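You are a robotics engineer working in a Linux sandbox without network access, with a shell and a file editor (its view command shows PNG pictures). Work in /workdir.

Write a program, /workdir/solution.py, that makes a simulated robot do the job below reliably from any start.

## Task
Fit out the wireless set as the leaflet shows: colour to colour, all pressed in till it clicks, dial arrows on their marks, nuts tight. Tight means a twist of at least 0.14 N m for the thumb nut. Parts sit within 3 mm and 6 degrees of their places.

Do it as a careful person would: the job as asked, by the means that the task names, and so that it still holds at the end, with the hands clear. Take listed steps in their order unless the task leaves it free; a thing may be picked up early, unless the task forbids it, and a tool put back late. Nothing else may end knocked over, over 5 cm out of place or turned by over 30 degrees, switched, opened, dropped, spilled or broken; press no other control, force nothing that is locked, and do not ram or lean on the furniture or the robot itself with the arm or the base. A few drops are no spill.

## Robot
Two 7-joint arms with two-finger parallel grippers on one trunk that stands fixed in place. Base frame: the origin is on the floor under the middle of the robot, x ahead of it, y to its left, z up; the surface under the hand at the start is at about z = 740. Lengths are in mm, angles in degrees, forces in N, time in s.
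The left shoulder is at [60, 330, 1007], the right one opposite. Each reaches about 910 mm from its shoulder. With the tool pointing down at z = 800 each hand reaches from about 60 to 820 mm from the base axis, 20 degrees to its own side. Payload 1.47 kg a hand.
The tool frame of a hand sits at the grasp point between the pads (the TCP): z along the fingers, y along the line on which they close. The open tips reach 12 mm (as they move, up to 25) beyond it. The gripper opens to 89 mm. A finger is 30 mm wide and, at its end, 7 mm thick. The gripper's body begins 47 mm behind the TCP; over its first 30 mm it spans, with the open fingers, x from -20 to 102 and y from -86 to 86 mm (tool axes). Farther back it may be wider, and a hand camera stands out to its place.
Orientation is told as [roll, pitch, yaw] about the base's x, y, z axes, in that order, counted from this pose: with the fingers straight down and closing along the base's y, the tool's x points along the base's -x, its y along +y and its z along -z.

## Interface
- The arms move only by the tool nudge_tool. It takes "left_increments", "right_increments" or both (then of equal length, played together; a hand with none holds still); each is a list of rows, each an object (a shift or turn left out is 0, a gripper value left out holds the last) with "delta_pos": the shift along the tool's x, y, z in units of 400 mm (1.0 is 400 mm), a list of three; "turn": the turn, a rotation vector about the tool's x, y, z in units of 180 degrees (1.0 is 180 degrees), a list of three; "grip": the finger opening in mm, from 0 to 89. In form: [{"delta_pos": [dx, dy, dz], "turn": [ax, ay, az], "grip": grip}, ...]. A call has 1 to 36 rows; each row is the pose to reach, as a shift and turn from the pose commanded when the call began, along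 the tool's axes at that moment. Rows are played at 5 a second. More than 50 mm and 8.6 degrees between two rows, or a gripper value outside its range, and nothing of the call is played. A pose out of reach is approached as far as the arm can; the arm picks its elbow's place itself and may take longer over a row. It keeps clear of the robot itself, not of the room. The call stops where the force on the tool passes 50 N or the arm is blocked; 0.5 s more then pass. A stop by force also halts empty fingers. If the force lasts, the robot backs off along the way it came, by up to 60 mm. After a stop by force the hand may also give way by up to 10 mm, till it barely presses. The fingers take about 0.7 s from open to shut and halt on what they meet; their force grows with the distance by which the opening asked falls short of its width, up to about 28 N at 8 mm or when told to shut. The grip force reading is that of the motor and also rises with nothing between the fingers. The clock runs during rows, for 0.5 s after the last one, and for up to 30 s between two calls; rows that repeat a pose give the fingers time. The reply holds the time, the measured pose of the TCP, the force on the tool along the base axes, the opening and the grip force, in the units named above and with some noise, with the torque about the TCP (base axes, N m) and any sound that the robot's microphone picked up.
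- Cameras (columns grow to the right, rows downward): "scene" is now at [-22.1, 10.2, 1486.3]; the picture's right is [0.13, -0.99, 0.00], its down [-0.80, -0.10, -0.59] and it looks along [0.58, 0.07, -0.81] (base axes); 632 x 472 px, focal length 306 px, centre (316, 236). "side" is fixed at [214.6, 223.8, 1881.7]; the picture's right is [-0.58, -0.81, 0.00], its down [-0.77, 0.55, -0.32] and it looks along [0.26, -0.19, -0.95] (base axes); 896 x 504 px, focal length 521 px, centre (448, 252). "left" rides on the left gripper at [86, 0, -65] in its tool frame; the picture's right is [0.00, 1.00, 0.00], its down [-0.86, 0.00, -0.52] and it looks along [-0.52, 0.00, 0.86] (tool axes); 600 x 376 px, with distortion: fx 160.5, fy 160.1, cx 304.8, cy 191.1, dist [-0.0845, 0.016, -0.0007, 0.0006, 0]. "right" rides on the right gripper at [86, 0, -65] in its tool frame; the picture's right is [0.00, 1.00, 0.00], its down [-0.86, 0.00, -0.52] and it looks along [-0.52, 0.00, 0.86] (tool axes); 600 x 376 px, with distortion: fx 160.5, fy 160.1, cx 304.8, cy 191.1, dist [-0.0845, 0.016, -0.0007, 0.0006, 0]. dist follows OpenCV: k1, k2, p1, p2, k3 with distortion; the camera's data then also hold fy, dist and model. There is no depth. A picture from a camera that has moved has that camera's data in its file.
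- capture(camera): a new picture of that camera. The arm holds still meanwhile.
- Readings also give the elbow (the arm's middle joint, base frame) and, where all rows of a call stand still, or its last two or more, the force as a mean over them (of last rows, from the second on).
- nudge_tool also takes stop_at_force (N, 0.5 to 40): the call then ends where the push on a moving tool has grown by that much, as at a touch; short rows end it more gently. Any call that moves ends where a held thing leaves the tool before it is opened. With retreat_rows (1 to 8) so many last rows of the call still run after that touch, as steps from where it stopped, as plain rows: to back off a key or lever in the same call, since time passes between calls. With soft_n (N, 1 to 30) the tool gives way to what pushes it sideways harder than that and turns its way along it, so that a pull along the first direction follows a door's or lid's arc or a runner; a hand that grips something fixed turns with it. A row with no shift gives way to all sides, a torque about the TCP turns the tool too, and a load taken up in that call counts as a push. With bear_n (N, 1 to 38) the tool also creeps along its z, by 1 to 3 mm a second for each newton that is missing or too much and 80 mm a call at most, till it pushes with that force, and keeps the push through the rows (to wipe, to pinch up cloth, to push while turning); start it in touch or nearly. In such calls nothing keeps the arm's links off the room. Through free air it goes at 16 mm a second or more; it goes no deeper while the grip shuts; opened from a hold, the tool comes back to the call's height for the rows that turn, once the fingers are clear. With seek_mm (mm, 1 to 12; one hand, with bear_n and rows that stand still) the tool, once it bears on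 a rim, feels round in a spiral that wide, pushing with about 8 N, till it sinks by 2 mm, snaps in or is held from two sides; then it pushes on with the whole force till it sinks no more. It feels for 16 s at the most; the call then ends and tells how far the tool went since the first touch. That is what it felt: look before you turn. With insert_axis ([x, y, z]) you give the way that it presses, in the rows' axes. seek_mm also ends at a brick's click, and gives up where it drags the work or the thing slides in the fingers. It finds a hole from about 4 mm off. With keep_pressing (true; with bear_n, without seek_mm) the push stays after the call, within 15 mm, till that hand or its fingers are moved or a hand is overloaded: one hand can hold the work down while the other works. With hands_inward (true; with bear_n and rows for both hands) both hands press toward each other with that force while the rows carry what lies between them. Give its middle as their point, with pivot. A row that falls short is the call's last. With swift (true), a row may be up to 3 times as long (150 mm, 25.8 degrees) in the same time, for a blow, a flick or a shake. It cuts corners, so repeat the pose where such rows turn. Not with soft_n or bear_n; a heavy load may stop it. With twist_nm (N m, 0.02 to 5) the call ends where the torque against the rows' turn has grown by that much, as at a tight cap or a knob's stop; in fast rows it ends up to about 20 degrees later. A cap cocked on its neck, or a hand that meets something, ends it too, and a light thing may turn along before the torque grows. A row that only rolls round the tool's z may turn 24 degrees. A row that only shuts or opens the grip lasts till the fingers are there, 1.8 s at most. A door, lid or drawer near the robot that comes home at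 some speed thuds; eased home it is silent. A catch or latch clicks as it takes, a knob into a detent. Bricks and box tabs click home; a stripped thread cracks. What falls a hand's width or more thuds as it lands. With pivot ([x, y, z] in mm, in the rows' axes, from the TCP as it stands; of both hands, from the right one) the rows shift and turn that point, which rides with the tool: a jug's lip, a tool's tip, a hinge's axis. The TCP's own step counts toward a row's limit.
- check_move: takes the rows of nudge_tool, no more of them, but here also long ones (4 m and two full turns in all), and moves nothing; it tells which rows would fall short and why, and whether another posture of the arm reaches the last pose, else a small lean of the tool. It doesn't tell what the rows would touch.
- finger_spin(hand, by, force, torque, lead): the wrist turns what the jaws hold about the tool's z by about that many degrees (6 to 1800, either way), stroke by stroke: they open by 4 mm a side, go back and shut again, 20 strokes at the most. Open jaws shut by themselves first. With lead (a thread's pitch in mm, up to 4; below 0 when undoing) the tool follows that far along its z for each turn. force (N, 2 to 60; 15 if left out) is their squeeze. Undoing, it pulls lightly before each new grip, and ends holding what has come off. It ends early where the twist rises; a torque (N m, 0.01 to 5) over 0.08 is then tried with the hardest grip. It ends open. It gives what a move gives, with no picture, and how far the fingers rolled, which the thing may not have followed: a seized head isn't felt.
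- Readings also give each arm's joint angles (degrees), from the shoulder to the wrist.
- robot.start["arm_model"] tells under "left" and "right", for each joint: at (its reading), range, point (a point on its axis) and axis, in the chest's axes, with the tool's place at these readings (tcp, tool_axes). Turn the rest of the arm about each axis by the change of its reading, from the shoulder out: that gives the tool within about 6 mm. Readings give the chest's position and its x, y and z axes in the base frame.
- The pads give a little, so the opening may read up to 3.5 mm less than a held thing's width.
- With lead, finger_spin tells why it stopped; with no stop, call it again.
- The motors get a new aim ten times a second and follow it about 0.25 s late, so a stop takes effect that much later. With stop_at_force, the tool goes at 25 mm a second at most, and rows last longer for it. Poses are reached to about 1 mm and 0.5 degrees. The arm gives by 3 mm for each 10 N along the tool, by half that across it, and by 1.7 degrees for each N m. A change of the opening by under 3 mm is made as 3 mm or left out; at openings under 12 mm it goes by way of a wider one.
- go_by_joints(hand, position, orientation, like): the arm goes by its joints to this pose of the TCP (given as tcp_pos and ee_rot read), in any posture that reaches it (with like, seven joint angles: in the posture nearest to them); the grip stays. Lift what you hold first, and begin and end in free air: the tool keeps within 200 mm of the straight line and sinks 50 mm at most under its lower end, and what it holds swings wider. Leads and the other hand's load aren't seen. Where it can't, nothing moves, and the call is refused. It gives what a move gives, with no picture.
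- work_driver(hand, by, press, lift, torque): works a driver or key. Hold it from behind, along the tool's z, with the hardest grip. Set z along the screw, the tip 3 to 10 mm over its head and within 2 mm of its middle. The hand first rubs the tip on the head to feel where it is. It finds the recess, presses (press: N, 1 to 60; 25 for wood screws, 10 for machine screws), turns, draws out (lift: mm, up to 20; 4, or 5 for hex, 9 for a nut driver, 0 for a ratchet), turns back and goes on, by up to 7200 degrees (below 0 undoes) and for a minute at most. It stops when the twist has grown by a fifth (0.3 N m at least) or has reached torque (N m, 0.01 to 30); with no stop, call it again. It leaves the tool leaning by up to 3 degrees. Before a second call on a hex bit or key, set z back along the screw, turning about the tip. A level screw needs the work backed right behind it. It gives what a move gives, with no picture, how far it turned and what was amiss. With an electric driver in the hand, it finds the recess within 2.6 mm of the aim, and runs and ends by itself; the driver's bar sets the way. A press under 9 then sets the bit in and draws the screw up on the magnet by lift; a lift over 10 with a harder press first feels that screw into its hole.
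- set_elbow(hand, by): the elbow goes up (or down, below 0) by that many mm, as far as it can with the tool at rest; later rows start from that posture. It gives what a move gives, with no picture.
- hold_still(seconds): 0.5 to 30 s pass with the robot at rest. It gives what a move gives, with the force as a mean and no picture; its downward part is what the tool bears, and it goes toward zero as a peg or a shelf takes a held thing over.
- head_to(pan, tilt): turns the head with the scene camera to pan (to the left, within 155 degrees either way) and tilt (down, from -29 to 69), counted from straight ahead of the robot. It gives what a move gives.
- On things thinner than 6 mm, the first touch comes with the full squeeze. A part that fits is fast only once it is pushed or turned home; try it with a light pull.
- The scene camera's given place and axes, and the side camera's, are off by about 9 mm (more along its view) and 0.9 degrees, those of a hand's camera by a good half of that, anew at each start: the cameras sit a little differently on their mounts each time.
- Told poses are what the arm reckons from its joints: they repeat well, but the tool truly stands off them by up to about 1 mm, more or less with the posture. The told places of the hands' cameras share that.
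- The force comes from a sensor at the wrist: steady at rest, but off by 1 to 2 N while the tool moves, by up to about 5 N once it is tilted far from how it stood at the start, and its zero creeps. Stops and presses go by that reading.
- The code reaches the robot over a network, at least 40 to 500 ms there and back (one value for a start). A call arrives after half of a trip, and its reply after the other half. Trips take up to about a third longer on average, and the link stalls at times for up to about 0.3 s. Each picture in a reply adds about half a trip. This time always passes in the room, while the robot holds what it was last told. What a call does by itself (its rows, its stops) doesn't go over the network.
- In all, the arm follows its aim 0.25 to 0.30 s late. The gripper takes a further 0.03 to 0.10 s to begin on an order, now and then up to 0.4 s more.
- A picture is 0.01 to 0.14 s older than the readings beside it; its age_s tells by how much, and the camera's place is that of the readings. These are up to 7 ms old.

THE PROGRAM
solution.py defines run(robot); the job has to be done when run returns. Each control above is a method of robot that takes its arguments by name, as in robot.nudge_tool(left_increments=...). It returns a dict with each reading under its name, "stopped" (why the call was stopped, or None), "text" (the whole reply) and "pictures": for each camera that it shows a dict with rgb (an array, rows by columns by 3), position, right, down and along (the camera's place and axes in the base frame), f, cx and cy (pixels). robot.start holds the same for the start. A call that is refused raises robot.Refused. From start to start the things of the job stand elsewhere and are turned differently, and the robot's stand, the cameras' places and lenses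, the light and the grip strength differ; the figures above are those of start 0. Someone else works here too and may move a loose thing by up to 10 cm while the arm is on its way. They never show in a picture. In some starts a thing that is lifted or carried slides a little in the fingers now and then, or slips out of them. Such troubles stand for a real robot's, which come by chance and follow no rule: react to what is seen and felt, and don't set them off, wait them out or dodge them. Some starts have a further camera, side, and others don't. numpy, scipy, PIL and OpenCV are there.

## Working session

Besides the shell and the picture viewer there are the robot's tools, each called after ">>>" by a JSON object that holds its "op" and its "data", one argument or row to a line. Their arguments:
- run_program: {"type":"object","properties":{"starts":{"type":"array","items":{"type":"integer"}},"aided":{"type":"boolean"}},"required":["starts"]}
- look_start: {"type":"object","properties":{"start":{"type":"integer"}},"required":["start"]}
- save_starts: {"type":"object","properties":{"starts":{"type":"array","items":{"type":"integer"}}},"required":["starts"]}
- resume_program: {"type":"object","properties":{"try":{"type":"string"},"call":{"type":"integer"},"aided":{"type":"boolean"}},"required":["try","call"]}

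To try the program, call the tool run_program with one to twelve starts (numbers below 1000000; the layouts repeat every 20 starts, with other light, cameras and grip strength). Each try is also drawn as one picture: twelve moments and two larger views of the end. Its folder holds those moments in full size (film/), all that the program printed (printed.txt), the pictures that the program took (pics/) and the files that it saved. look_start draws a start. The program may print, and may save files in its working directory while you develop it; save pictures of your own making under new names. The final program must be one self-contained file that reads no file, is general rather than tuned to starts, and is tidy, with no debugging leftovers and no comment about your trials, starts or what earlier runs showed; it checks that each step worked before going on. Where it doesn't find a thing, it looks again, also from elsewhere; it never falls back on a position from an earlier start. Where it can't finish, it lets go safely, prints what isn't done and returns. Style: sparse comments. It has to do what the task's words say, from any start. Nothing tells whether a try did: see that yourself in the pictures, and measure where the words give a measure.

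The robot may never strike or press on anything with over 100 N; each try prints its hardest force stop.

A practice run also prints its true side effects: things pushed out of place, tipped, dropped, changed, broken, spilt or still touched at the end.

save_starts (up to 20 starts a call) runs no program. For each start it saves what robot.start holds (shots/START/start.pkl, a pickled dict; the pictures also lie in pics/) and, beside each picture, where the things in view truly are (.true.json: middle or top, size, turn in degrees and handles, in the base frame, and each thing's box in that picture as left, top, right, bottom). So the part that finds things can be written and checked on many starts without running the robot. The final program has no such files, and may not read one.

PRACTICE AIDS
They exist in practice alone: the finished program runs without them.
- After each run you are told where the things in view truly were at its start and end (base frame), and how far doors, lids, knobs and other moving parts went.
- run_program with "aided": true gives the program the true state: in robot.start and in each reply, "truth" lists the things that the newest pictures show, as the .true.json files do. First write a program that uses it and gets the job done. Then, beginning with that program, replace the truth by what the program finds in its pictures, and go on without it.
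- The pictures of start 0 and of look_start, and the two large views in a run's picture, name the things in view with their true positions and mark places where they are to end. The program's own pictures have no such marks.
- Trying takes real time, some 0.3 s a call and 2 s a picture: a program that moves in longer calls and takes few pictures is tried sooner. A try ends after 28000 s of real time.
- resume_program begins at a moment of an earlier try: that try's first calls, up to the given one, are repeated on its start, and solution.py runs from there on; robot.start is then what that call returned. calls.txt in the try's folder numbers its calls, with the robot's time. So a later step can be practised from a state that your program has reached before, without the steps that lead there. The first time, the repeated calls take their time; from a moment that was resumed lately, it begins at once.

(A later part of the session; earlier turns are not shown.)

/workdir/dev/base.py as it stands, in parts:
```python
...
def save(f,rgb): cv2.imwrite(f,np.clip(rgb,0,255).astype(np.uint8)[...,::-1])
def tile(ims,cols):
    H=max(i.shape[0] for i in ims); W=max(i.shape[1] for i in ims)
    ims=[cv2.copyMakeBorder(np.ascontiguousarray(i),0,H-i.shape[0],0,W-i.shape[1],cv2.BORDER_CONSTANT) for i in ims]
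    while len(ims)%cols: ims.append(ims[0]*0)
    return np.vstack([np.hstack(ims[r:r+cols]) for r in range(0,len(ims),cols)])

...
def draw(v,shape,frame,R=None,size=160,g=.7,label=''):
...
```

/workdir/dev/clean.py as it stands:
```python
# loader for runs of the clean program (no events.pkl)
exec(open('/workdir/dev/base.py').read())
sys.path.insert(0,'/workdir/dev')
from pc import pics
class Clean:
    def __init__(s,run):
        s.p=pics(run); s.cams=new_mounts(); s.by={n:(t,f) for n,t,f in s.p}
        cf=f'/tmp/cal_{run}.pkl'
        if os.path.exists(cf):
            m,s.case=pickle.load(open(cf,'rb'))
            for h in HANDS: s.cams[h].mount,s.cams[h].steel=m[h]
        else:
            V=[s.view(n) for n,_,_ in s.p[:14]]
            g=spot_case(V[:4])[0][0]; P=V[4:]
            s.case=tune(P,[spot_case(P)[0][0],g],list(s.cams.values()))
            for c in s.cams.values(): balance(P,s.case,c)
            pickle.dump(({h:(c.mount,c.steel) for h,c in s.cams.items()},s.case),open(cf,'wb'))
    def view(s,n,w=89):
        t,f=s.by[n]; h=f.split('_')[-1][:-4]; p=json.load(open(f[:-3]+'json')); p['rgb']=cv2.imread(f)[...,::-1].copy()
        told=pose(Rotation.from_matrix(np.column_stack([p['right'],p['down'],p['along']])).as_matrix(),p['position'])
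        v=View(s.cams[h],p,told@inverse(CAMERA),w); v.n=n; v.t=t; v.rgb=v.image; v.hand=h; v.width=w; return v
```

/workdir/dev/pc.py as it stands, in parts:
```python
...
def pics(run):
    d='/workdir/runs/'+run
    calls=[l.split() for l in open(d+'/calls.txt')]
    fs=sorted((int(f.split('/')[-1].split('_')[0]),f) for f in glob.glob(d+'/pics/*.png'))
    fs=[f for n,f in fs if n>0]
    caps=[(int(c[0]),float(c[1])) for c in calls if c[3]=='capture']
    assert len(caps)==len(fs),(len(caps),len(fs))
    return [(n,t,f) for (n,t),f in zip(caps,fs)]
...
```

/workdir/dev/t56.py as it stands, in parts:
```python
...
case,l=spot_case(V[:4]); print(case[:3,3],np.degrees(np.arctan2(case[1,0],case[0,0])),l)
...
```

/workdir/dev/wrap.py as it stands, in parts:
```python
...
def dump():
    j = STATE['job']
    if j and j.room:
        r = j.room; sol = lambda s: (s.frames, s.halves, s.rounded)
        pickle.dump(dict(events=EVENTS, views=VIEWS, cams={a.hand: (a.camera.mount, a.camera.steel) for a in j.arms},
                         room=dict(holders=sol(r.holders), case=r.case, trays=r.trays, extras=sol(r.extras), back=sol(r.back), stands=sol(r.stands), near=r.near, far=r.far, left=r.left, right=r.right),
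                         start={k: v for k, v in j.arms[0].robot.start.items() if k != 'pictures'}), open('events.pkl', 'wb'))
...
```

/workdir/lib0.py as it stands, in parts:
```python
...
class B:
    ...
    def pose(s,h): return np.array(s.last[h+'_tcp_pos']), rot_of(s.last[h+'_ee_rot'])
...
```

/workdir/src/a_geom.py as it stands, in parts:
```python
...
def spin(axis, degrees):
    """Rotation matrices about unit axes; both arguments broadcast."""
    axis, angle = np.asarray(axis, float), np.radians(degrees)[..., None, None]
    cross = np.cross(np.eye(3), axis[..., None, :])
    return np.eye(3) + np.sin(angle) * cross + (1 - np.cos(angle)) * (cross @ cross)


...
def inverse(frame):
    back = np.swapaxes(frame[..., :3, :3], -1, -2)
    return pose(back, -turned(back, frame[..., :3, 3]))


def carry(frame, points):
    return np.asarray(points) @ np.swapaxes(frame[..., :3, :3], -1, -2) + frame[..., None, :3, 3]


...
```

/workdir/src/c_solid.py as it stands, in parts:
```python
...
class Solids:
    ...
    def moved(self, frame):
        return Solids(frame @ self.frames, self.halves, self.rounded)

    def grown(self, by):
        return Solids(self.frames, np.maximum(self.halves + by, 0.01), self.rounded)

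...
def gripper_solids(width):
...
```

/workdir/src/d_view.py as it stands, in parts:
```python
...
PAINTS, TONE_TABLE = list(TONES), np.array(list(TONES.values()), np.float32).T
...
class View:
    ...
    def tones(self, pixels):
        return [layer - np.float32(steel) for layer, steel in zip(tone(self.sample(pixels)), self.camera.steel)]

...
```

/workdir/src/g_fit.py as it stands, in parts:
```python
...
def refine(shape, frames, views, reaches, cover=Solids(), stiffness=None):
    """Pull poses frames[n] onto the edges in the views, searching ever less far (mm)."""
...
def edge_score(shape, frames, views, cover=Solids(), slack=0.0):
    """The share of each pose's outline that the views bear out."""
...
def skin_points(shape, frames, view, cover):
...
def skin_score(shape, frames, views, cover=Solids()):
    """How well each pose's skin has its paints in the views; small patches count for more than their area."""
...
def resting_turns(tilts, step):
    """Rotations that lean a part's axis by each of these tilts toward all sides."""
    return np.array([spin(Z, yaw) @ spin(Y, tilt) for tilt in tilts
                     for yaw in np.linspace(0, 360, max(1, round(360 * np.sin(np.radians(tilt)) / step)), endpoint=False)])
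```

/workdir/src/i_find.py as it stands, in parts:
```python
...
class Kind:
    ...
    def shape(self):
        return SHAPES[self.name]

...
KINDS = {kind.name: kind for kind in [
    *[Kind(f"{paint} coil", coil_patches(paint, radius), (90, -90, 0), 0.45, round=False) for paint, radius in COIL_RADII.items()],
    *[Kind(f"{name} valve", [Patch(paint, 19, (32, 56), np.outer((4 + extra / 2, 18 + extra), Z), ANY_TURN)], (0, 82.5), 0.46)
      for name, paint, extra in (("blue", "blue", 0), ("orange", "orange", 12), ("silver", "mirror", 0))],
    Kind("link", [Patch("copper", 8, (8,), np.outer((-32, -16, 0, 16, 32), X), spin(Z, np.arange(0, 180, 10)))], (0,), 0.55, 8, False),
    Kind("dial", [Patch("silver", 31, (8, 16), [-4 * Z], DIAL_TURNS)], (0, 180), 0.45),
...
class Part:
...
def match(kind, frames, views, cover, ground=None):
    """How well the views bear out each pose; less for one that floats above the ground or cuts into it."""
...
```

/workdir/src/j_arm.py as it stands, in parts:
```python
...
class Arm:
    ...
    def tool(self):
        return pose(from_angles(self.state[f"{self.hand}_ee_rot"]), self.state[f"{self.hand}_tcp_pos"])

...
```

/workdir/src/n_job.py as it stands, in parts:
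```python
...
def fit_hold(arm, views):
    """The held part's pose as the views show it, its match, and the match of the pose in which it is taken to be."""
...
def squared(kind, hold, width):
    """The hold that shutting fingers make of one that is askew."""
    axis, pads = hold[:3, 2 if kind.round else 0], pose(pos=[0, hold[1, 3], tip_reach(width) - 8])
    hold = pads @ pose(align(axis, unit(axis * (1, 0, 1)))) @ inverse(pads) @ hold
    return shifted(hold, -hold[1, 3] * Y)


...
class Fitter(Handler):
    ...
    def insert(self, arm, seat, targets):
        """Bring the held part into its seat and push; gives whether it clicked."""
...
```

View /workdir/v/a.png

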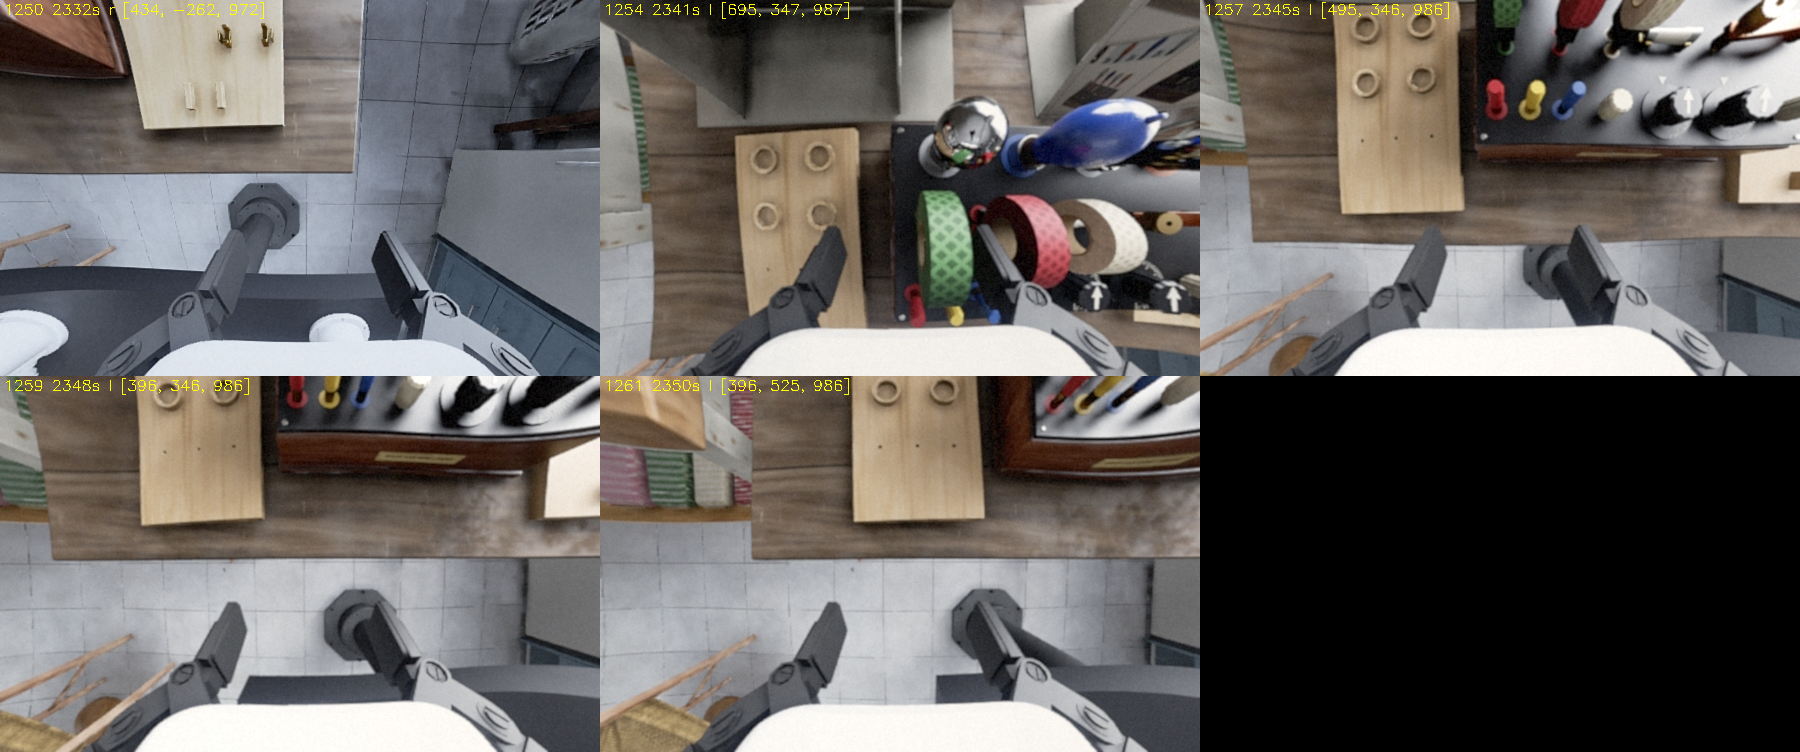

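```bash
cd /workdir; cat > dev/t122.py <<'E'
exec(open('/workdir/dev/clean.py').read())
r=Clean('023_start1114'); kind=KINDS['orange valve']
W=float(sys.argv[1]) if len(sys.argv)>1 else 52
own=r.view(1075,W); V=[r.view(n) for n in (1067,1070,1073)]+[own]; tool=own.tool
cover=gripper_solids(W).grown(.5).moved(tool)
rots=resting_turns((0,15,30,45,60,75,90),20)@spin(Y,180)
st=np.concatenate([tool@pose(rots,np.array([0,0,z])-rots@(30*Z)) for z in (10,20,30)])
F=refine(kind.shape,st,V,(12,8,5,3,2,1.5),cover); s=match(kind,F,V,cover); k=s.argmax()
h=inverse(tool)@F[k]; print('true',s[k],h[:3,3],h[:3,2])
class A: pass
a=A(); a.load=Part(kind); a.width=W; a.tool=tool; a.hold=squared(kind,h,W); print('squared',a.hold[:3,3],a.hold[:3,2])
f,b,kept=fit_hold(a,V); hh=inverse(tool)@f; print('fit',b,kept,hh[:3,3],hh[:3,2])
v2=r.view(1079,W); print('hover tool',v2.tool[:3,3],v2.tool[:3,1],v2.tool[:3,2]); w=v2.tool@h; print('valve at hover',w[:3,3],w[:3,2],'lowest',carry(w,kind.shape.hull)[:,2].min())
print('belief axis if upright',v2.tool[2,:3])
save('v/a.png',tile([draw(v,kind.shape,F[k],size=300) for v in V]+[draw(v2,kind.shape,w,size=300)]+[draw(v,kind.shape,f,size=300) for v in V],5))
v0=r.view(1057); print('pre-grasp',v0.tool[:3,3],v0.tool[:3,1],v0.tool[:3,2])
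E
python dev/t122.py
```

```text
true 0.33089508139011264 [-24.34  16.99  37.57] [ 0.46 -0.7  -0.54]
squared [-18.1    0.    30.16] [ 0.64  0.   -0.77]
fit 0.18109510373785567 0.12504552452901713 [-26.66   2.84  37.65] [ 0.77 -0.09 -0.63]
hover tool [523.88 520.1  870.53] [0.91 0.42 0.  ] [-0.28  0.6  -0.75]
valve at hover [536.47 533.35 826.28] [-0.63 -0.31  0.71] lowest 783.1243040532668
belief axis if upright [ 0.66  0.   -0.75]
pre-grasp [645.76 418.77 817.68] [0.87 0.43 0.24] [ 0.32 -0.14 -0.94]
```

View /workdir/v/a.png

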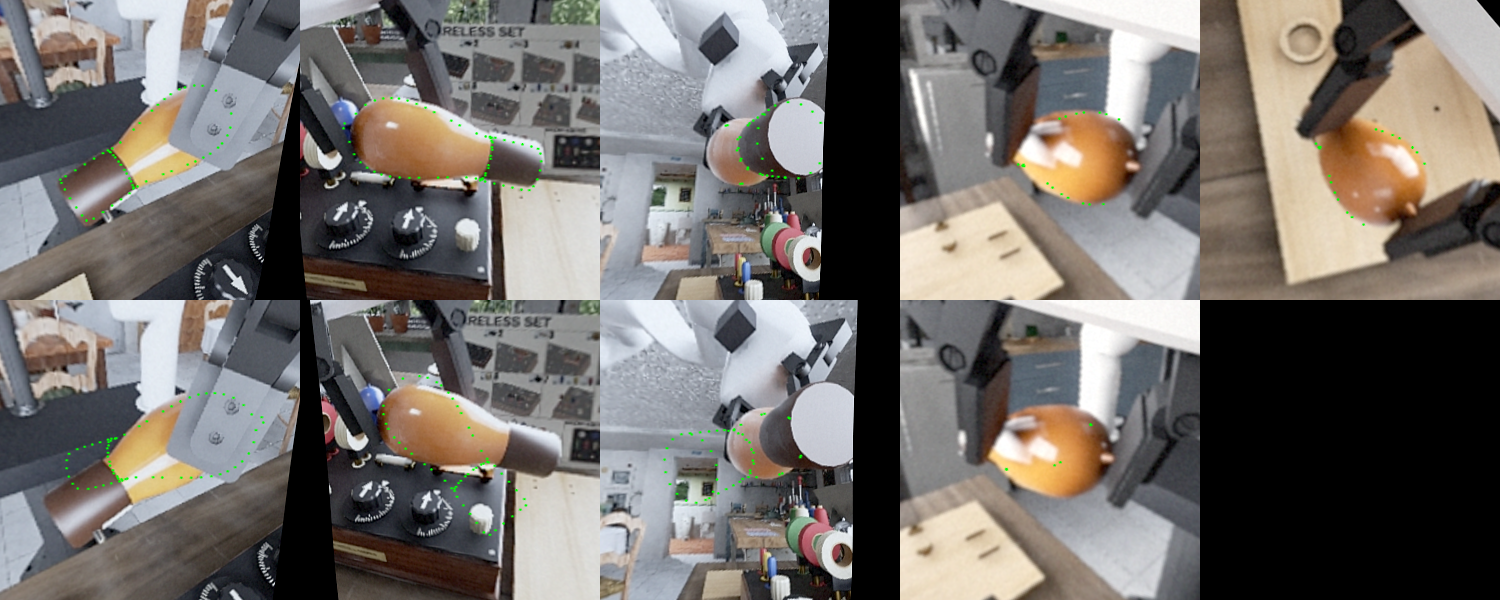

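```bash
cd /workdir; ls runs | cut -c1-3 | uniq -c | tr '\n' ' '; for f in runs/0{16,18,21}_*/log.txt; do grep -n -A400 "> snatch <.*valve" $f | grep -E "> snatch|< snatch|> pick_up|> fit_hold|< fit_hold|> lay_down|> get_rid|~ |thud|> advance" | awk -v f=$f '/> snatch <.*valve/{on=1;n=0} /> advance/{on=0} on&&n++<9{print substr(f,6,13), $0}' | sed 's/  */ /g' | cut -c1-190; done | head -150
```

```text
      1 002       1 003       1 004       3 005       2 006       9 007       9 008       9 009      10 010      12 012       1 013      12 014      12 015      12 016       1 017      12 018       1 019       4 020      12 021       2 022      12 023 016_start710/ 1572: > snatch <blue valve [757.3 46.8 759. ] z[ 17 -98 13] x-114 s=0.69 >
016_start710/ 1573- < snatch [3.92 grip left w52 [-20. 2.7 19.4] z[95 24 20] x115] cpu 1.4
016_start710/ 1595- > fit_hold left <blue valve [483.6 38.9 969.1] z[-57 -82 6] x164 s=0.69 > [v1163 v1166 v1171]
016_start710/ 1596- < fit_hold [[485. 38.9 977.3] z[-58 -73 -37] x77 0.26 0.24] cpu 0.1
016_start710/ 1598- > lay_down left <blue valve [483.6 38.9 969.1] z[-57 -82 6] x164 s=0.69 > arr(240, 4, 4)
016_start710/ 1604- > fit_hold left <blue valve [485.6 330.1 814.7] z[ 0 -99 13] x-154 s=0.69 > [v1175]
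016_start710/ 1605- < fit_hold [[489.8 323.2 834.6] z[-21 -46 -87] x97 0.25 0.17] cpu 0.0
016_start710/ 1613- > fit_hold left <blue valve [480.2 39. 969.7] z[-50 -86 13] x175 s=0.69 > [v1179 v1182 v1184]
016_start710/ 1614- < fit_hold [[480.3 38.8 969.7] z[-50 -86 13] x175 0.25 0.25] cpu 0.1
016_start714/ 3059: > snatch <orange valve [696.4 391. 760.3] z[-99 7 11] x-179 s=0.45 >
016_start714/ 3060- < snatch [3.27 grip left w59 [-14.6 -12. 38.1] z[ 89 11 -44] x-69] cpu 2.0
016_start714/ 3079- > fit_hold left <orange valve [522.9 38.8 972.2] z[35 81 47] x98 s=0.45 > [v2301 v2304 v2306]
016_start714/ 3080- < fit_hold [[530.5 46. 962. ] z[13 59 80] x88 0.23 0.16] cpu 0.1
016_start714/ 3082- > lay_down left <orange valve [522.9 38.8 972.2] z[35 81 47] x98 s=0.45 > arr(240, 4, 4)
016_start714/ 3087- > fit_hold left <orange valve [491.7 512.7 844.1] z[ 0 0 100] x150 s=0.45 > [v2310]
016_start714/ 3088- < fit_hold [[492.8 510.5 841.1] z[ -2 4 100] x150 0.46 0.35] cpu 0.0
018_start814/ 1337: > snatch <orange valve [696.3 391. 759.1] z[-99 7 13] x-11 s=0.45 >
018_start814/ 1338- < snatch [3.25 grip left w59 [14.8 11.2 37.7] z[-87 -15 -47] x113] cpu 2.4
018_start814/ 1357- > fit_hold left <orange valve [526.6 43. 970.9] z[34 78 53] x-83 s=0.45 > [v962 v965 v967]
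018_start814/ 1358- < fit_hold [[533.9 50. 962. ] z[11 55 83] x-91 0.20 0.17] cpu 0.2
018_start814/ 1360- > lay_down left <orange valve [526.6 43. 970.9] z[34 78 53] x-83 s=0.45 > arr(240, 4, 4)
018_start814/ 1366- > fit_hold left <orange valve [491.8 511. 844. ] z[ 0 0 100] x-30 s=0.45 > [v972]
018_start814/ 1367- < fit_hold [[490.7 513.3 840.9] z[ 0 1 100] x-30 0.42 0.15] cpu 0.0
018_start815/ 1510: > snatch <orange valve [753. 197.3 759. ] z[ 47 -87 13] x-83 s=0.47 >
018_start815/ 1511- < snatch [2.94 grip left w56 [-18. 1.1 26.6] z[99 13 8] x102] cpu 1.6
018_start815/ 1531- > fit_hold left <orange valve [425.7 33.3 949.3] z[ 8 -19 98] x-120 s=0.47 > [v1098]
018_start815/ 1532- < fit_hold [[423.8 29.9 948.6] z[ 7 -20 98] x-120 0.42 0.31] cpu 0.1
018_start815/ 1548- > lay_down right <orange valve [425.7 33.3 949.3] z[ 8 -19 98] x-120 s=0.47 > arr(24, 4, 4)
018_start815/ 1552- > fit_hold right <orange valve [ 603.6 -177.7 822.1] z[ 0 0 100] x-138 s=0.47 > [v1112]
018_start815/ 1553- < fit_hold [[ 603.8 -178. 818.3] z[ 0 0 100] x-138 0.42 0.36] cpu 0.1
021_start1010 1762: > snatch <blue valve [758.6 45.7 759. ] z[ 16 -98 13] x-109 s=0.66 >
021_start1010 1763- < snatch [3.86 grip left w51 [-19.3 3. 19.3] z[96 21 21] x114] cpu 1.4
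021_start1010 1787- > fit_hold left <blue valve [487.1 36.4 970.4] z[-79 -61 5] x149 s=0.66 > [v1354 v1358 v1362 v1365]
021_start1010 1788- < fit_hold [[485.2 31.7 994.3] z[-22 -1 -97] x39 0.32 0.18] cpu 1.9
021_start1010 1790- > lay_down left <blue valve [487.1 36.4 970.4] z[-79 -61 5] x149 s=0.66 > arr(240, 4, 4)
021_start1010 1795- > fit_hold left <blue valve [471.1 389.1 814.6] z[ 0 -99 13] x-154 s=0.66 > [v1369]
021_start1010 1796- < fit_hold [[471.5 389.6 816.4] z[ 11 -84 53] x-113 0.36 0.22] cpu 0.2
021_start1010 1808- > fit_hold left <blue valve [483.5 37. 970. ] z[-70 -70 12] x159 s=0.66 > [v1373 v1376 v1380 v1383]
021_start1010 1809- < fit_hold [[490.3 33.5 989.6] z[-49 3 -87] x48 0.36 0.18] cpu 1.6
021_start1014 1666: > snatch <orange valve [695.2 397. 759.1] z[-99 -8 13] x-175 s=0.44 >
021_start1014 1667- < snatch [3.58 grip left w63 [-18. -1.1 32.2] z[ 87 15 -47] x-88] cpu 2.0
021_start1014 1677- ~ the left hand was stopped: stopped in row 3 (left hand): the held thing left the tool; the commanded
021_start1014 1680- ~ the orange valve slipped out
021_start1014 1719: > snatch <orange valve [708.5 395.9 761. ] z[-98 -14 13] x-174 s=0.49 >
021_start1014 1720- < snatch [3.60 grip left w59 [-17. -5. 33.7] z[ 84 23 -49] x-86] cpu 2.0
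021_start1014 1732- ~ the left hand was stopped: stopped in row 3 (left hand): the held thing left the tool; the commanded
021_start1014 1735- ~ the orange valve slipped out
021_start1014 1774: > snatch <orange valve [726.6 393.8 760.2] z[-98 -17 12] x-170 s=0.46 >
021_start1014 1775- < snatch [3.74 grip left w63 [-17.8 -6.6 30.4] z[ 87 16 -46] x-89] cpu 2.1
021_start1014 1786- ~ the left hand was stopped: stopped in row 3 (left hand): the held thing left the tool; the commanded
021_start1014 1789- ~ the orange valve slipped out
021_start1014 1867- ~ out of reach
021_start1014 1901: > snatch <orange valve [745. 396. 760.6] z[-97 -24 10] x-173 s=0.45 >
021_start1014 1902- < snatch [2.15 grip left w29 [-19.7 -2.4 -42.9] z[ 94 23 -24] x147] cpu 2.1
021_start1014 1911- ~ the orange valve was not caught
021_start1014 1943: > snatch <orange valve [744.4 397.3 759.6] z[-97 -22 13] x-172 s=0.45 >
021_start1014 1944- < snatch [3.47 grip left w62 [-18. -5.1 31.5] z[ 86 18 -47] x-90] cpu 2.0
021_start1014 1953- ~ the left hand was stopped: stopped in row 3 (left hand): the held thing left the tool; the commanded
021_start1014 1956- ~ the orange valve slipped out
021_start1014 1997: > snatch <orange valve [751.3 390.8 760. ] z[-99 3 13] x159 s=0.44 >
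021_start1014 1998- < snatch [2.86 grip left w31 [-18.8 -8.7 -28.7] z[ 86 35 -37] x-123] cpu 1.9
021_start1014 2007- ~ the orange valve was not caught
021_start1014 2118: > snatch <orange valve [752.5 391.8 759. ] z[-99 6 13] x153 s=0.43 >
021_start1014 2119- < snatch [3.52 grip left w59 [-12.4 -13.2 38.4] z[ 83 19 -53] x-64] cpu 1.9
021_start1014 2141- > fit_hold left <orange valve [518.8 42.1 971.8] z[46 66 59] x80 s=0.43 > [v1640 v1643 v1647 v1649]
021_start1014 2142- < fit_hold [[515. 35. 963.1] z[57 69 44] x87 0.19 0.12] cpu 1.6
021_start1014 2144- > lay_down left <orange valve [518.8 42.1 971.8] z[46 66 59] x80 s=0.43 > arr(240, 4, 4)
021_start1014 2149- > fit_hold left <orange valve [490.7 511.8 844.7] z[ 0 0 100] x165 s=0.43 > [v1653]
021_start1014 2150- < fit_hold [[493.3 508.5 841.9] z[-12 15 98] x165 0.45 0.28] cpu 0.1
021_start1014 2158- ~ the arms would come too close
021_start1014 2171- > fit_hold left <orange valve [531.8 60.6 960.8] z[ 0 0 100] x75 s=0.43 > [v1657 v1665 v1669 v1675]
```

```bash
cd /workdir && cat > dev/cp.py <<'E'
# cp.py RUN from_call [to_call]: call pattern
import sys; sys.path.insert(0,'/workdir/dev')
from pc import *
run=sys.argv[1]; a=int(sys.argv[2]); b=int(sys.argv[3]) if len(sys.argv)>3 else 9999
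h={n:f.split('_')[-1][0].upper() for n,t,f in pics(run)}; s=''
for c in (l.split() for l in open('/workdir/runs/'+run+'/calls.txt')):
    n=int(c[0])
    if a<=n<=b:
        if n%20==0: s+=f' [{n}]'
        s+=h.get(n) or {'go_by_joints':'g','nudge_tool':'n','finger_spin':'S'}[c[3]]
print(s)
E
python dev/cp.py 023_start1110 950; cat src/g_fit.py; grep -n -B2 -A16 "^def valve" src/f_shape.py
```

```text
RgggRggLgg [960]nLggggRggggRgggngRgg [980]LgnnnnnnnnnnnggLgLgg [1000]gLgggLnnnnnggnLnnnnn [1020]nnggLggLggLgLgggLgLn [1040]nnnnggnLnnnnnnnnnnnn [1060]nngggLgLggLgggLnnnnn [1080]ngggRgggRgggggRgggLg [1100]gnLgggRgggRgggRgggLg [1120]gnnnnnnnngLgLgLgLgLg [1140]LgggLggLnnnnnggggnLn [1160]nnnnnnggLggLggLgLggg [1180]LgLnnnnnggnLnnnnnnnn [1200]nnnnnnggLggLgLggLnnn [1220]nnggnLnnnnnnnggLggLg [1240]gLgLggggLgLnnnnnggnL [1260]nnnnnnnnnnnggLggLggL [1280]ggLnnnnnggnLnnnnnnng [1300]gLggLggLggLgggLggggg [1320]gLgLgLgggLnnnnngnLnn [1340]nnnnnngLggLggLggLggg [1360]LnnnnngggggggnLggggR [1380]ggggRggggggggRggggLg [1400]nnnnnnnnnnnnnnnnnnnn [1420]gg
# ---------------------------------------------------------------- fitting shapes to pictures

EDGE_WORTH = np.array([{"mirror": 0.3, "none": 0.3}.get(paint, 1) for paint in PAINTS])


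def sightlines(shape, frames, view, cover):
    """The outline points of the shape at frames[n] that the view shows, with the way across each edge."""
    points, tangents, outward, inside, outside, seen = shape.outline(carry(inverse(frames), [view.eye])[:, 0])
    which, rot = np.nonzero(seen)[0], frames[np.nonzero(seen)[0], :3, :3]
    points = turned(rot, points[seen]) + frames[which, :3, 3]
    across = unit(np.cross(points - view.eye, turned(rot, tangents[seen])))
    across *= np.sign(dot(across, turned(rot, outward[seen])))[:, None]
    good = view.shows(points, cover)
    pixels = view.project(points[good])
    stride = (view.project((points + 0.1 * across)[good]) - pixels) * 10
    return which[good], points[good], across[good], pixels, stride, inside[seen][good], outside[seen][good]


def edge_strength(view, pixels, gap, inside, outside):
    """How well the picture shows an edge from one paint to the other at pixels[n, k], looking a gap to both sides."""
    inner, outer = view.sample(pixels - gap), view.sample(pixels + gap)
    contrast = np.linalg.norm(inner - outer, axis=-1) / (np.mean(inner + outer, axis=-1) / 2 + 60)
    inside, outside = inside[:, None], outside[:, None]
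    own, past = view.paint(pixels - 1.5 * gap, inside), view.paint(pixels + 1.5 * gap, np.where(outside > 0, outside, inside))
    return contrast, (0.15 + 0.85 * own) * np.where(outside > 0, 0.15 + 0.85 * past, 1 - 0.7 * past)


def refine(shape, frames, views, reaches, cover=Solids(), stiffness=None):
    """Pull poses frames[n] onto the edges in the views, searching ever less far (mm)."""
    start = frames
    stiffness = np.diag([0.01] * 3 + [0.002] * 3) if stiffness is None else stiffness
    for reach in reaches:
        rows = []
        for view in views:
            which, points, across, pixels, stride, inside, outside = sightlines(shape, frames, view, cover)
            scale, offsets = np.linalg.norm(stride, axis=1), np.linspace(-reach, reach, 17)
            gap = unit(stride) * np.maximum(1, scale * reach / 8)[:, None]
            contrast, match = edge_strength(view, pixels[:, None] + stride[:, None] * offsets[:, None], gap[:, None], inside, outside)
            match = ndimage.maximum_filter1d(match, 3, axis=1)
            shift, height = strongest(contrast ** 0.5 * match * (1 - 0.4 * (offsets / reach) ** 2), offsets)
            lever = np.radians(np.cross(points - frames[which, :3, 3], across))
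            rows.append(np.c_[which, across, lever, shift, np.minimum(height / 0.4, 1) ** 3 * scale ** 2 * EDGE_WORTH[inside]])
        rows = np.concatenate(rows)
        which, slope, shift, trust = rows[:, 0].astype(int), rows[:, 1:7], rows[:, 7], rows[:, 8]
        member = (which == np.arange(len(frames))[:, None]).astype(float)
        drift = np.c_[frames[:, :3, 3] - start[:, :3, 3], Rotation.from_matrix(frames[:, :3, :3] @ start[:, :3, :3].swapaxes(1, 2)).as_rotvec(degrees=True)]
        step = np.zeros((len(frames), 6))
        for tolerance in (0.8, 0.4, 0.3):
            weights = member * trust / (1 + ((dot(slope, step[which]) - shift) / (tolerance * reach)) ** 2)
            normal = (weights @ (slope[:, :, None] * slope[:, None]).reshape(-1, 36)).reshape(-1, 6, 6)
            step = np.linalg.solve(normal + stiffness + 0.01 * np.eye(6), (weights @ (slope * shift[:, None]) - drift @ stiffness)[..., None])[..., 0]
        frames = pose(Rotation.from_rotvec(step[:, 3:], degrees=True).as_matrix() @ frames[:, :3, :3], frames[:, :3, 3] + step[:, :3])
    return frames


def edge_score(shape, frames, views, cover=Solids(), slack=0.0):
    """The share of each pose's outline that the views bear out."""
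    total, count = np.zeros((2, len(frames)))
    for view in views:
        which, _, _, pixels, stride, inside, outside = sightlines(shape, frames, view, cover)
        gap = unit(stride) * (1 + slack * np.linalg.norm(stride, axis=1, keepdims=True))
        contrast, match = edge_strength(view, pixels[:, None], gap[:, None], inside, outside)
        weight = np.where(inside == outside, 0.08, EDGE_WORTH[inside]) * np.linalg.norm(stride, axis=1)
        total += np.bincount(which, weight * (match * contrast / (contrast + 0.15))[:, 0], len(frames))
        count += np.bincount(which, weight, len(frames))
    return total / (count + 5)


def skin_points(shape, frames, view, cover):
    points, normals, paints, areas = shape.skin[:, :3], shape.skin[:, 3:6], shape.skin[:, 6].astype(int), shape.skin[:, 7]
    eyes = carry(inverse(frames), [view.eye])
    facing = dot(unit(eyes - points), normals)
    mirrors_table = (paints == PAINTS.index("mirror")) & (dot(2 * facing[..., None] * normals - unit(eyes - points), frames[:, None, 2, :3]) < 0)
    which, k = np.nonzero((facing > 0.3) & (paints > 0) & ~mirrors_table & ~shape.covered(points + normals + 0 * eyes, eyes))
    world = turned(frames[which, :3, :3], points[k]) + frames[which, :3, 3]
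    good = view.shows(world, cover)
    weight = areas[k] * facing[which, k] / np.sum((world - view.eye) ** 2, axis=1) * view.focus[0] ** 2
    return which[good], view.project(world[good]), paints[k][good], weight[good]


def skin_score(shape, frames, views, cover=Solids()):
    """How well each pose's skin has its paints in the views; small patches count for more than their area."""
    total, seen = np.zeros((2, len(frames) * len(PAINTS)))
    for view in views:
        which, pixels, paints, weight = skin_points(shape, frames, view, cover)
        total += np.bincount(which * len(PAINTS) + paints, weight * view.paint(pixels, paints), len(total))
        seen += np.bincount(which * len(PAINTS) + paints, weight, len(total))
    total, seen = total.reshape(len(frames), -1), seen.reshape(len(frames), -1)
    return np.sum(total / np.sqrt(seen + 1e-6), axis=1) / (np.sum(np.sqrt(seen), axis=1) + 1)


def resting_turns(tilts, step):
    """Rotations that lean a part's axis by each of these tilts toward all sides."""
    return np.array([spin(Z, yaw) @ spin(Y, tilt) for tilt in tilts
                     for yaw in np.linspace(0, 360, max(1, round(360 * np.sin(np.radians(tilt)) / step)), endpoint=False)])


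110-
111-
112:def valve_shape(paint, extra):
113-    neck = [(13.1, -12), (17.2, 0), (20.7, 12)]
114-    dome = [(21.9, 20), (20.6, 28), (18.9, 32), (16.6, 36), (12.7, 40), (7, 43.3), (1.8, 45)]
115-    bulb = [(r, z + extra * (z + 20.5) / 40.5, paint) for r, z in neck] + [(r, z + extra, paint) for r, z in dome]
116-    top, collar = (-18.2, "none") if paint == "mirror" else (-20.6, paint)  # a mirror makes the base look longer
117-    shape = Shape(5).lathe([(0, -48, "brown"), (12.9, -48, "brown"), (12.9, top, "brown"), (12.2, top + 0.1, collar)] + bulb)
118-    return shape.lathe([(1.7, 45 + extra, paint), (1.1, 52 + extra, paint)], solid=False)
119-
120-
121-ARROW = [(0, 14), (-5.6, 3), (-2.3, 3), (-2.3, -12), (2.3, -12), (2.3, 3), (5.6, 3)]
122-COIL_RADII = {"green": 36, "red": 32, "cream": 28}
123-SHAPES = {
124-    "link": Shape(6).block((-45, 45), (-7.9, 7.9), (-2.4, 2.4), "copper"),
125-    "nut": Shape(3.5).lathe([(0, -7.5, "hole"), (2.2, -7.5, "brass"), (7, -7.5, "brass"), (7, -3.3, "brass"), (10.8, -3.3, "brass"),
126-                             (11, 7.5, "brass"), (2.2, 7.5, "hole"), (0, 7.5, "hole")]),
127-    "cartridge": Shape(4).lathe([(0, -28.3, "silver"), (5.6, -28.3, "silver"), (5.7, -18.4, "cream"), (6.1, -17, "cream"), (6.1, 17, "cream"),
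128-                                 (5.7, 18.4, "silver"), (5.6, 28.3, "silver"), (0, 28.3, "silver")]),
```

```bash
cd /workdir && python dev/pc.py 023_start1110 1073 1131 4 0.8
```

```text
(no output)
```

View /workdir/v/a.png

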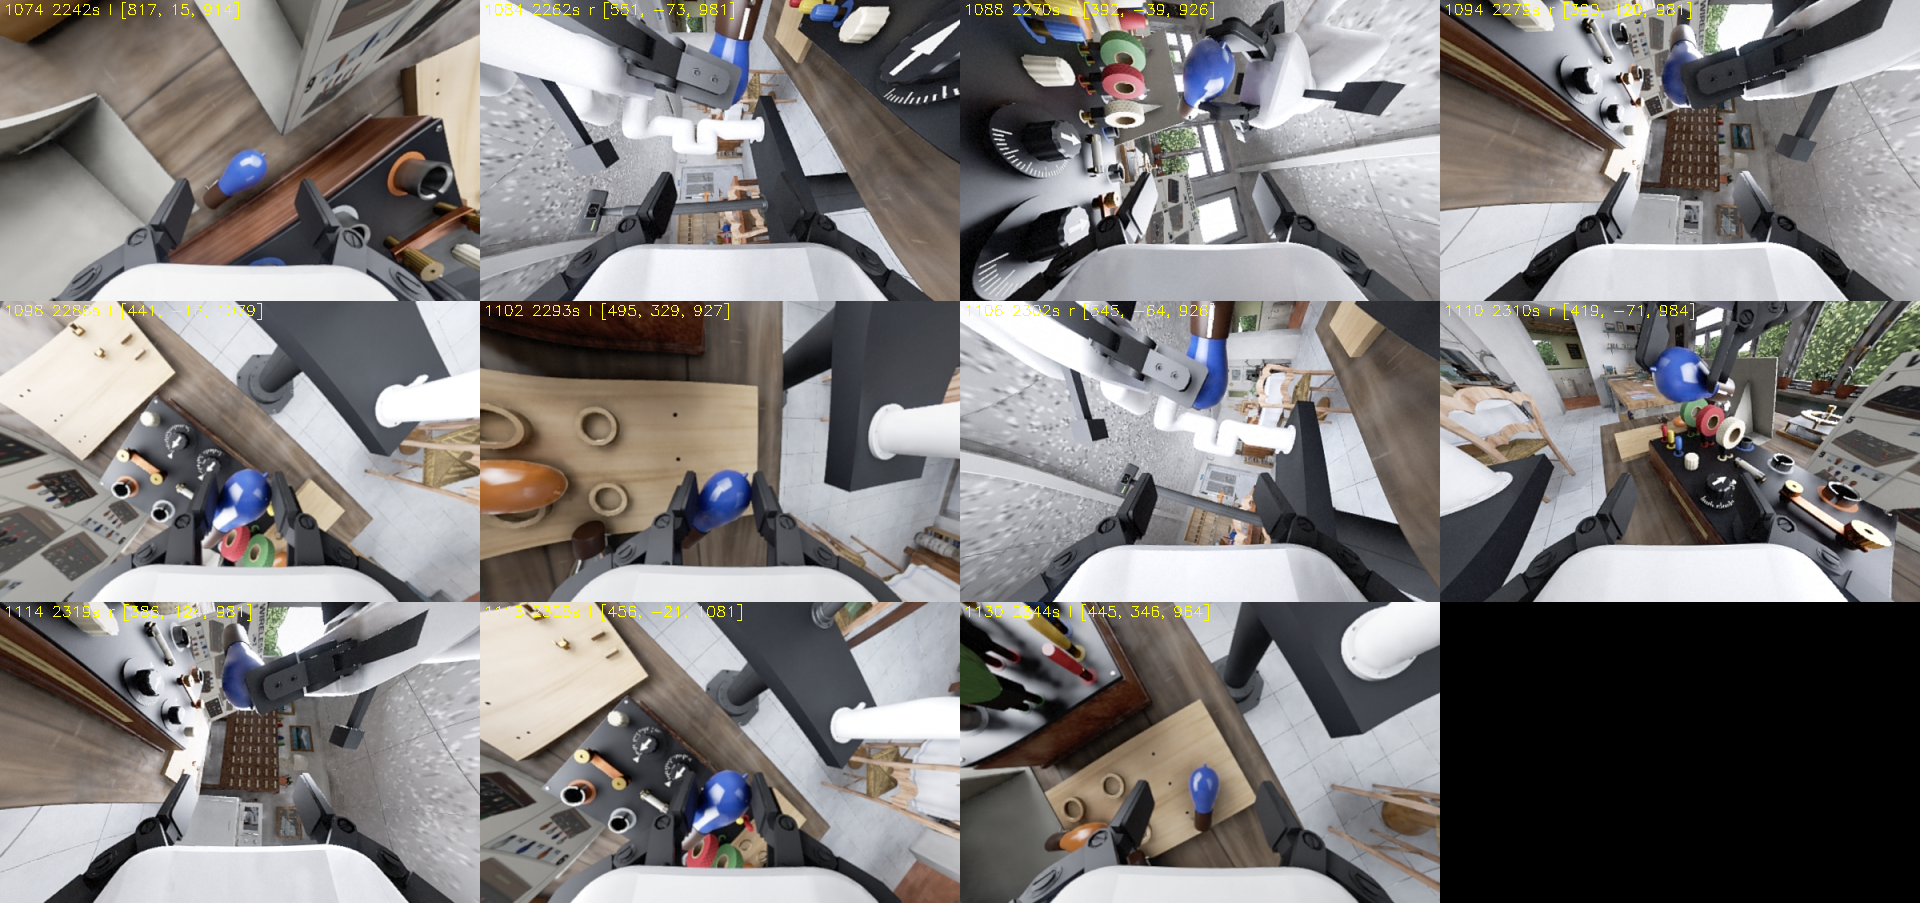

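```bash
cd /workdir && for x in "016_start710 1573 1590" "016_start714 3060 3075" "018_start814 1338 1353" "021_start1010 1763 1780" "021_start1014 1667 1680" "021_start1014 1720 1735" "021_start1014 2119 2136"; do set -- $x; echo $1 $(sed -n $2,$3p runs/$1/log.txt | grep -o "< snatch.*w[0-9]*\| g [0-9.]*" | tr '\n' ' '); done; grep -n -A8 "^def spin" src/a_geom.py; cat > dev/t123.py <<'E'
exec(open('/workdir/dev/clean.py').read())
class A: pass
ims=[]
for run,name,W,ns in (('023_start1114','orange valve',52,(1067,1070,1073,1075)),('023_start1110','blue valve',46,(1084,1088,1094,1098)),('023_start1110','blue valve',46,(1106,1110,1114,1118))):
    r=Clean(run); kind=KINDS[name]
    own=r.view(ns[3],W); V=[r.view(n) for n in ns[:3]]+[own]; tool=own.tool
    cover=gripper_solids(W).grown(.5).moved(tool)
    rots=resting_turns((0,15,30,45,60,75,90,105,120),20)@spin(Y,180)
    st=np.concatenate([tool@pose(rots,np.array([0,0,z])-rots@((30 if 'or' in name else 20)*Z)) for z in (12,24)])
    F=refine(kind.shape,st,V,(12,8,5,3,2,1.5),cover); s=match(kind,F,V,cover); k=s.argmax()
    h=inverse(tool)@F[k]; print(run,'true',s[k],h[:3,3],h[:3,2],'edge',[edge_score(kind.shape,F[k][None],[v],cover,.3)[0].round(2) for v in V],'skin',[skin_score(kind.shape,F[k][None],[v],cover)[0].round(2) for v in V])
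    for v in V:
        w,px,pa,wt=skin_points(kind.shape,F[k][None],v,cover); l,a,b=v.tones(px)
        print('   ',[(PAINTS[p],np.percentile(np.degrees(np.arctan2(b,a))[pa==p],(20,50,80)).round(),np.percentile(np.hypot(a,b)[pa==p],(20,50,80)),np.percentile(l[pa==p],(20,50,80))) for p in set(pa)])
    pickle.dump(h,open(f'/tmp/hold_{ns[0]}.pkl','wb'))
    ims+=[draw(v,kind.shape,F[k],size=260) for v in V]
save('v/a.png',tile(ims,4))
E
python dev/t123.py | sed 's/array//g; s/np.float64//g; s/, dtype=float32//g'
```

```text
016_start710 < snatch [3.92 grip left w52 g 88.8 g 88.8 g 60.8 g 60.8 g 50.0 g 48.0 g 48.0 g 48.0 g 48.0 g 48.0 g 88.8 g 88.8 g 88.8
016_start714 < snatch [3.27 grip left w59 g 88.7 g 88.7 g 66.6 g 66.6 g 56.4 g 54.7 g 54.7 g 54.7 g 54.4 g 54.4 g 88.7
018_start814 < snatch [3.25 grip left w59 g 88.9 g 88.9 g 66.8 g 66.8 g 57.7 g 54.2 g 53.9 g 53.9 g 53.9 g 53.9 g 88.9
021_start1010 < snatch [3.86 grip left w51 g 88.8 g 88.8 g 60.0 g 60.0 g 50.4 g 50.4 g 50.4 g 50.4 g 50.0 g 50.0 g 88.8 g 88.8 g 88.8
021_start1014 < snatch [3.58 grip left w63 g 88.8 g 88.8 g 67.6 g 67.6 g 58.4 g 50.4 g 0.0
021_start1014 < snatch [3.60 grip left w59 g 88.8 g 88.8 g 88.8 g 64.9 g 64.9 g 54.4 g 44.3 g 44.3 g 0.0
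021_start1014 < snatch [3.52 grip left w59 g 88.8 g 88.8 g 67.6 g 67.6 g 54.4 g 54.0 g 54.0 g 54.0 g 54.0 g 54.0 g 88.8 g 88.8 g 88.8
39:def spin(axis, degrees):
40-    """Rotation matrices about unit axes; both arguments broadcast."""
41-    axis, angle = np.asarray(axis, float), np.radians(degrees)[..., None, None]
42-    cross = np.cross(np.eye(3), axis[..., None, :])
43-    return np.eye(3) + np.sin(angle) * cross + (1 - np.cos(angle)) * (cross @ cross)
44-
45-
46-def turned(rot, v):
47-    return np.einsum("...ij,...j->...i", rot, v)
023_start1114 true 0.33333255403924666 [-24.17  16.92  37.37] [ 0.46 -0.7  -0.55] edge [(0.28), (0.28), (0.23), (0.23)] skin [(0.22), (0.63), (0.27), (0.41)]
    [('brown', ([-26., -22.,  12.]), ([0.05, 0.44, 0.45]), ([-0.88, -0.74,  0.28])), ('orange', ([-70., -63., -42.]), ([0.36, 0.67, 0.79]), ([-0.04,  0.14,  0.25]))]
    [('brown', ([-42., -27.,  -9.]), ([0.18, 0.25, 0.32]), ([-1.31, -0.79, -0.04])), ('orange', ([-56., -46., -39.]), ([0.52, 0.64, 0.8 ]), ([-0.55, -0.25,  0.08]))]
    [('brown', ([-11.,  13.,  20.]), ([0.03, 0.04, 0.23]), ([-1.07,  0.39,  0.42])), ('orange', ([-33., -25., -22.]), ([0.26, 0.31, 0.58]), ([-0.44, -0.08, -0.02]))]
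    [('brown', ([-67., -67., -67.]), ([0.58, 0.58, 0.58]), ([0.42, 0.42, 0.42])), ('orange', ([-59., -49., -27.]), ([0.26, 0.67, 0.95]), ([-0.4 ,  0.06,  0.37]))]
023_start1110 true 0.5858176058780767 [-22.63 -11.79  13.03] [0.7  0.69 0.19] edge [(0.64), (0.36), (0.23), (0.41)] skin [(0.75), (0.69), (0.68), (0.76)]
    [('blue', ([114., 116., 123.]), ([0.68, 0.97, 1.04]), ([-1.01, -0.84, -0.38])), ('brown', ([-28., -23., -17.]), ([0.27, 0.42, 0.59]), ([-1.72, -0.91, -0.73]))]
    [('blue', ([ 99., 111., 117.]), ([0.42, 0.67, 0.81]), ([-0.91, -0.45, -0.3 ])), ('brown', ([-34., -14., -11.]), ([0.03, 0.17, 0.25]), ([-0.84, -0.54,  0.44]))]
    [('blue', ([ 99., 102., 105.]), ([0.41, 0.55, 0.71]), ([-1.33, -1.14, -0.69])), ('brown', ([ 1., 38., 95.]), ([0.09, 0.12, 0.27]), ([-0.89, -0.79, -0.49]))]
    [('blue', ([ 94., 111., 117.]), ([0.18, 0.75, 0.97]), ([-0.95, -0.34,  0.16])), ('brown', ([42., 68., 95.]), ([0.16, 0.28, 0.39]), ([0.02, 0.05, 0.08]))]
023_start1110 true 0.573364001253605 [-23.35 -10.78  13.32] [0.72 0.66 0.19] edge [(0.6), (0.46), (0.18), (0.4)] skin [(0.67), (0.65), (0.74), (0.76)]
    [('blue', ([105., 117., 120.]), ([0.48, 0.92, 1.04]), ([-1.05, -0.78, -0.26])), ('brown', ([-29., -25.,   2.]), ([0.09, 0.44, 0.59]), ([-1.57, -0.85, -0.01]))]
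    [('blue', ([102., 113., 119.]), ([0.3 , 0.83, 0.97]), ([-1.08, -0.58, -0.2 ])), ('brown', ([-23.,  -9.,  44.]), ([0.09, 0.19, 0.27]), ([-1.25, -0.5 , -0.19]))]
    [('blue', ([ 95., 100., 106.]), ([0.28, 0.54, 0.78]), ([-1.35, -0.92, -0.68])), ('brown', ([-38., -14.,  32.]), ([0.15, 0.17, 0.19]), ([-1.4 , -1.19, -0.87]))]
    [('blue', ([101., 110., 118.]), ([0.41, 0.76, 1.01]), ([-1.13, -0.28, -0.05])), ('brown', ([ 39.,  96., 104.]), ([0.23, 0.34, 0.5 ]), ([-0.31, -0.25, -0.19]))]
```

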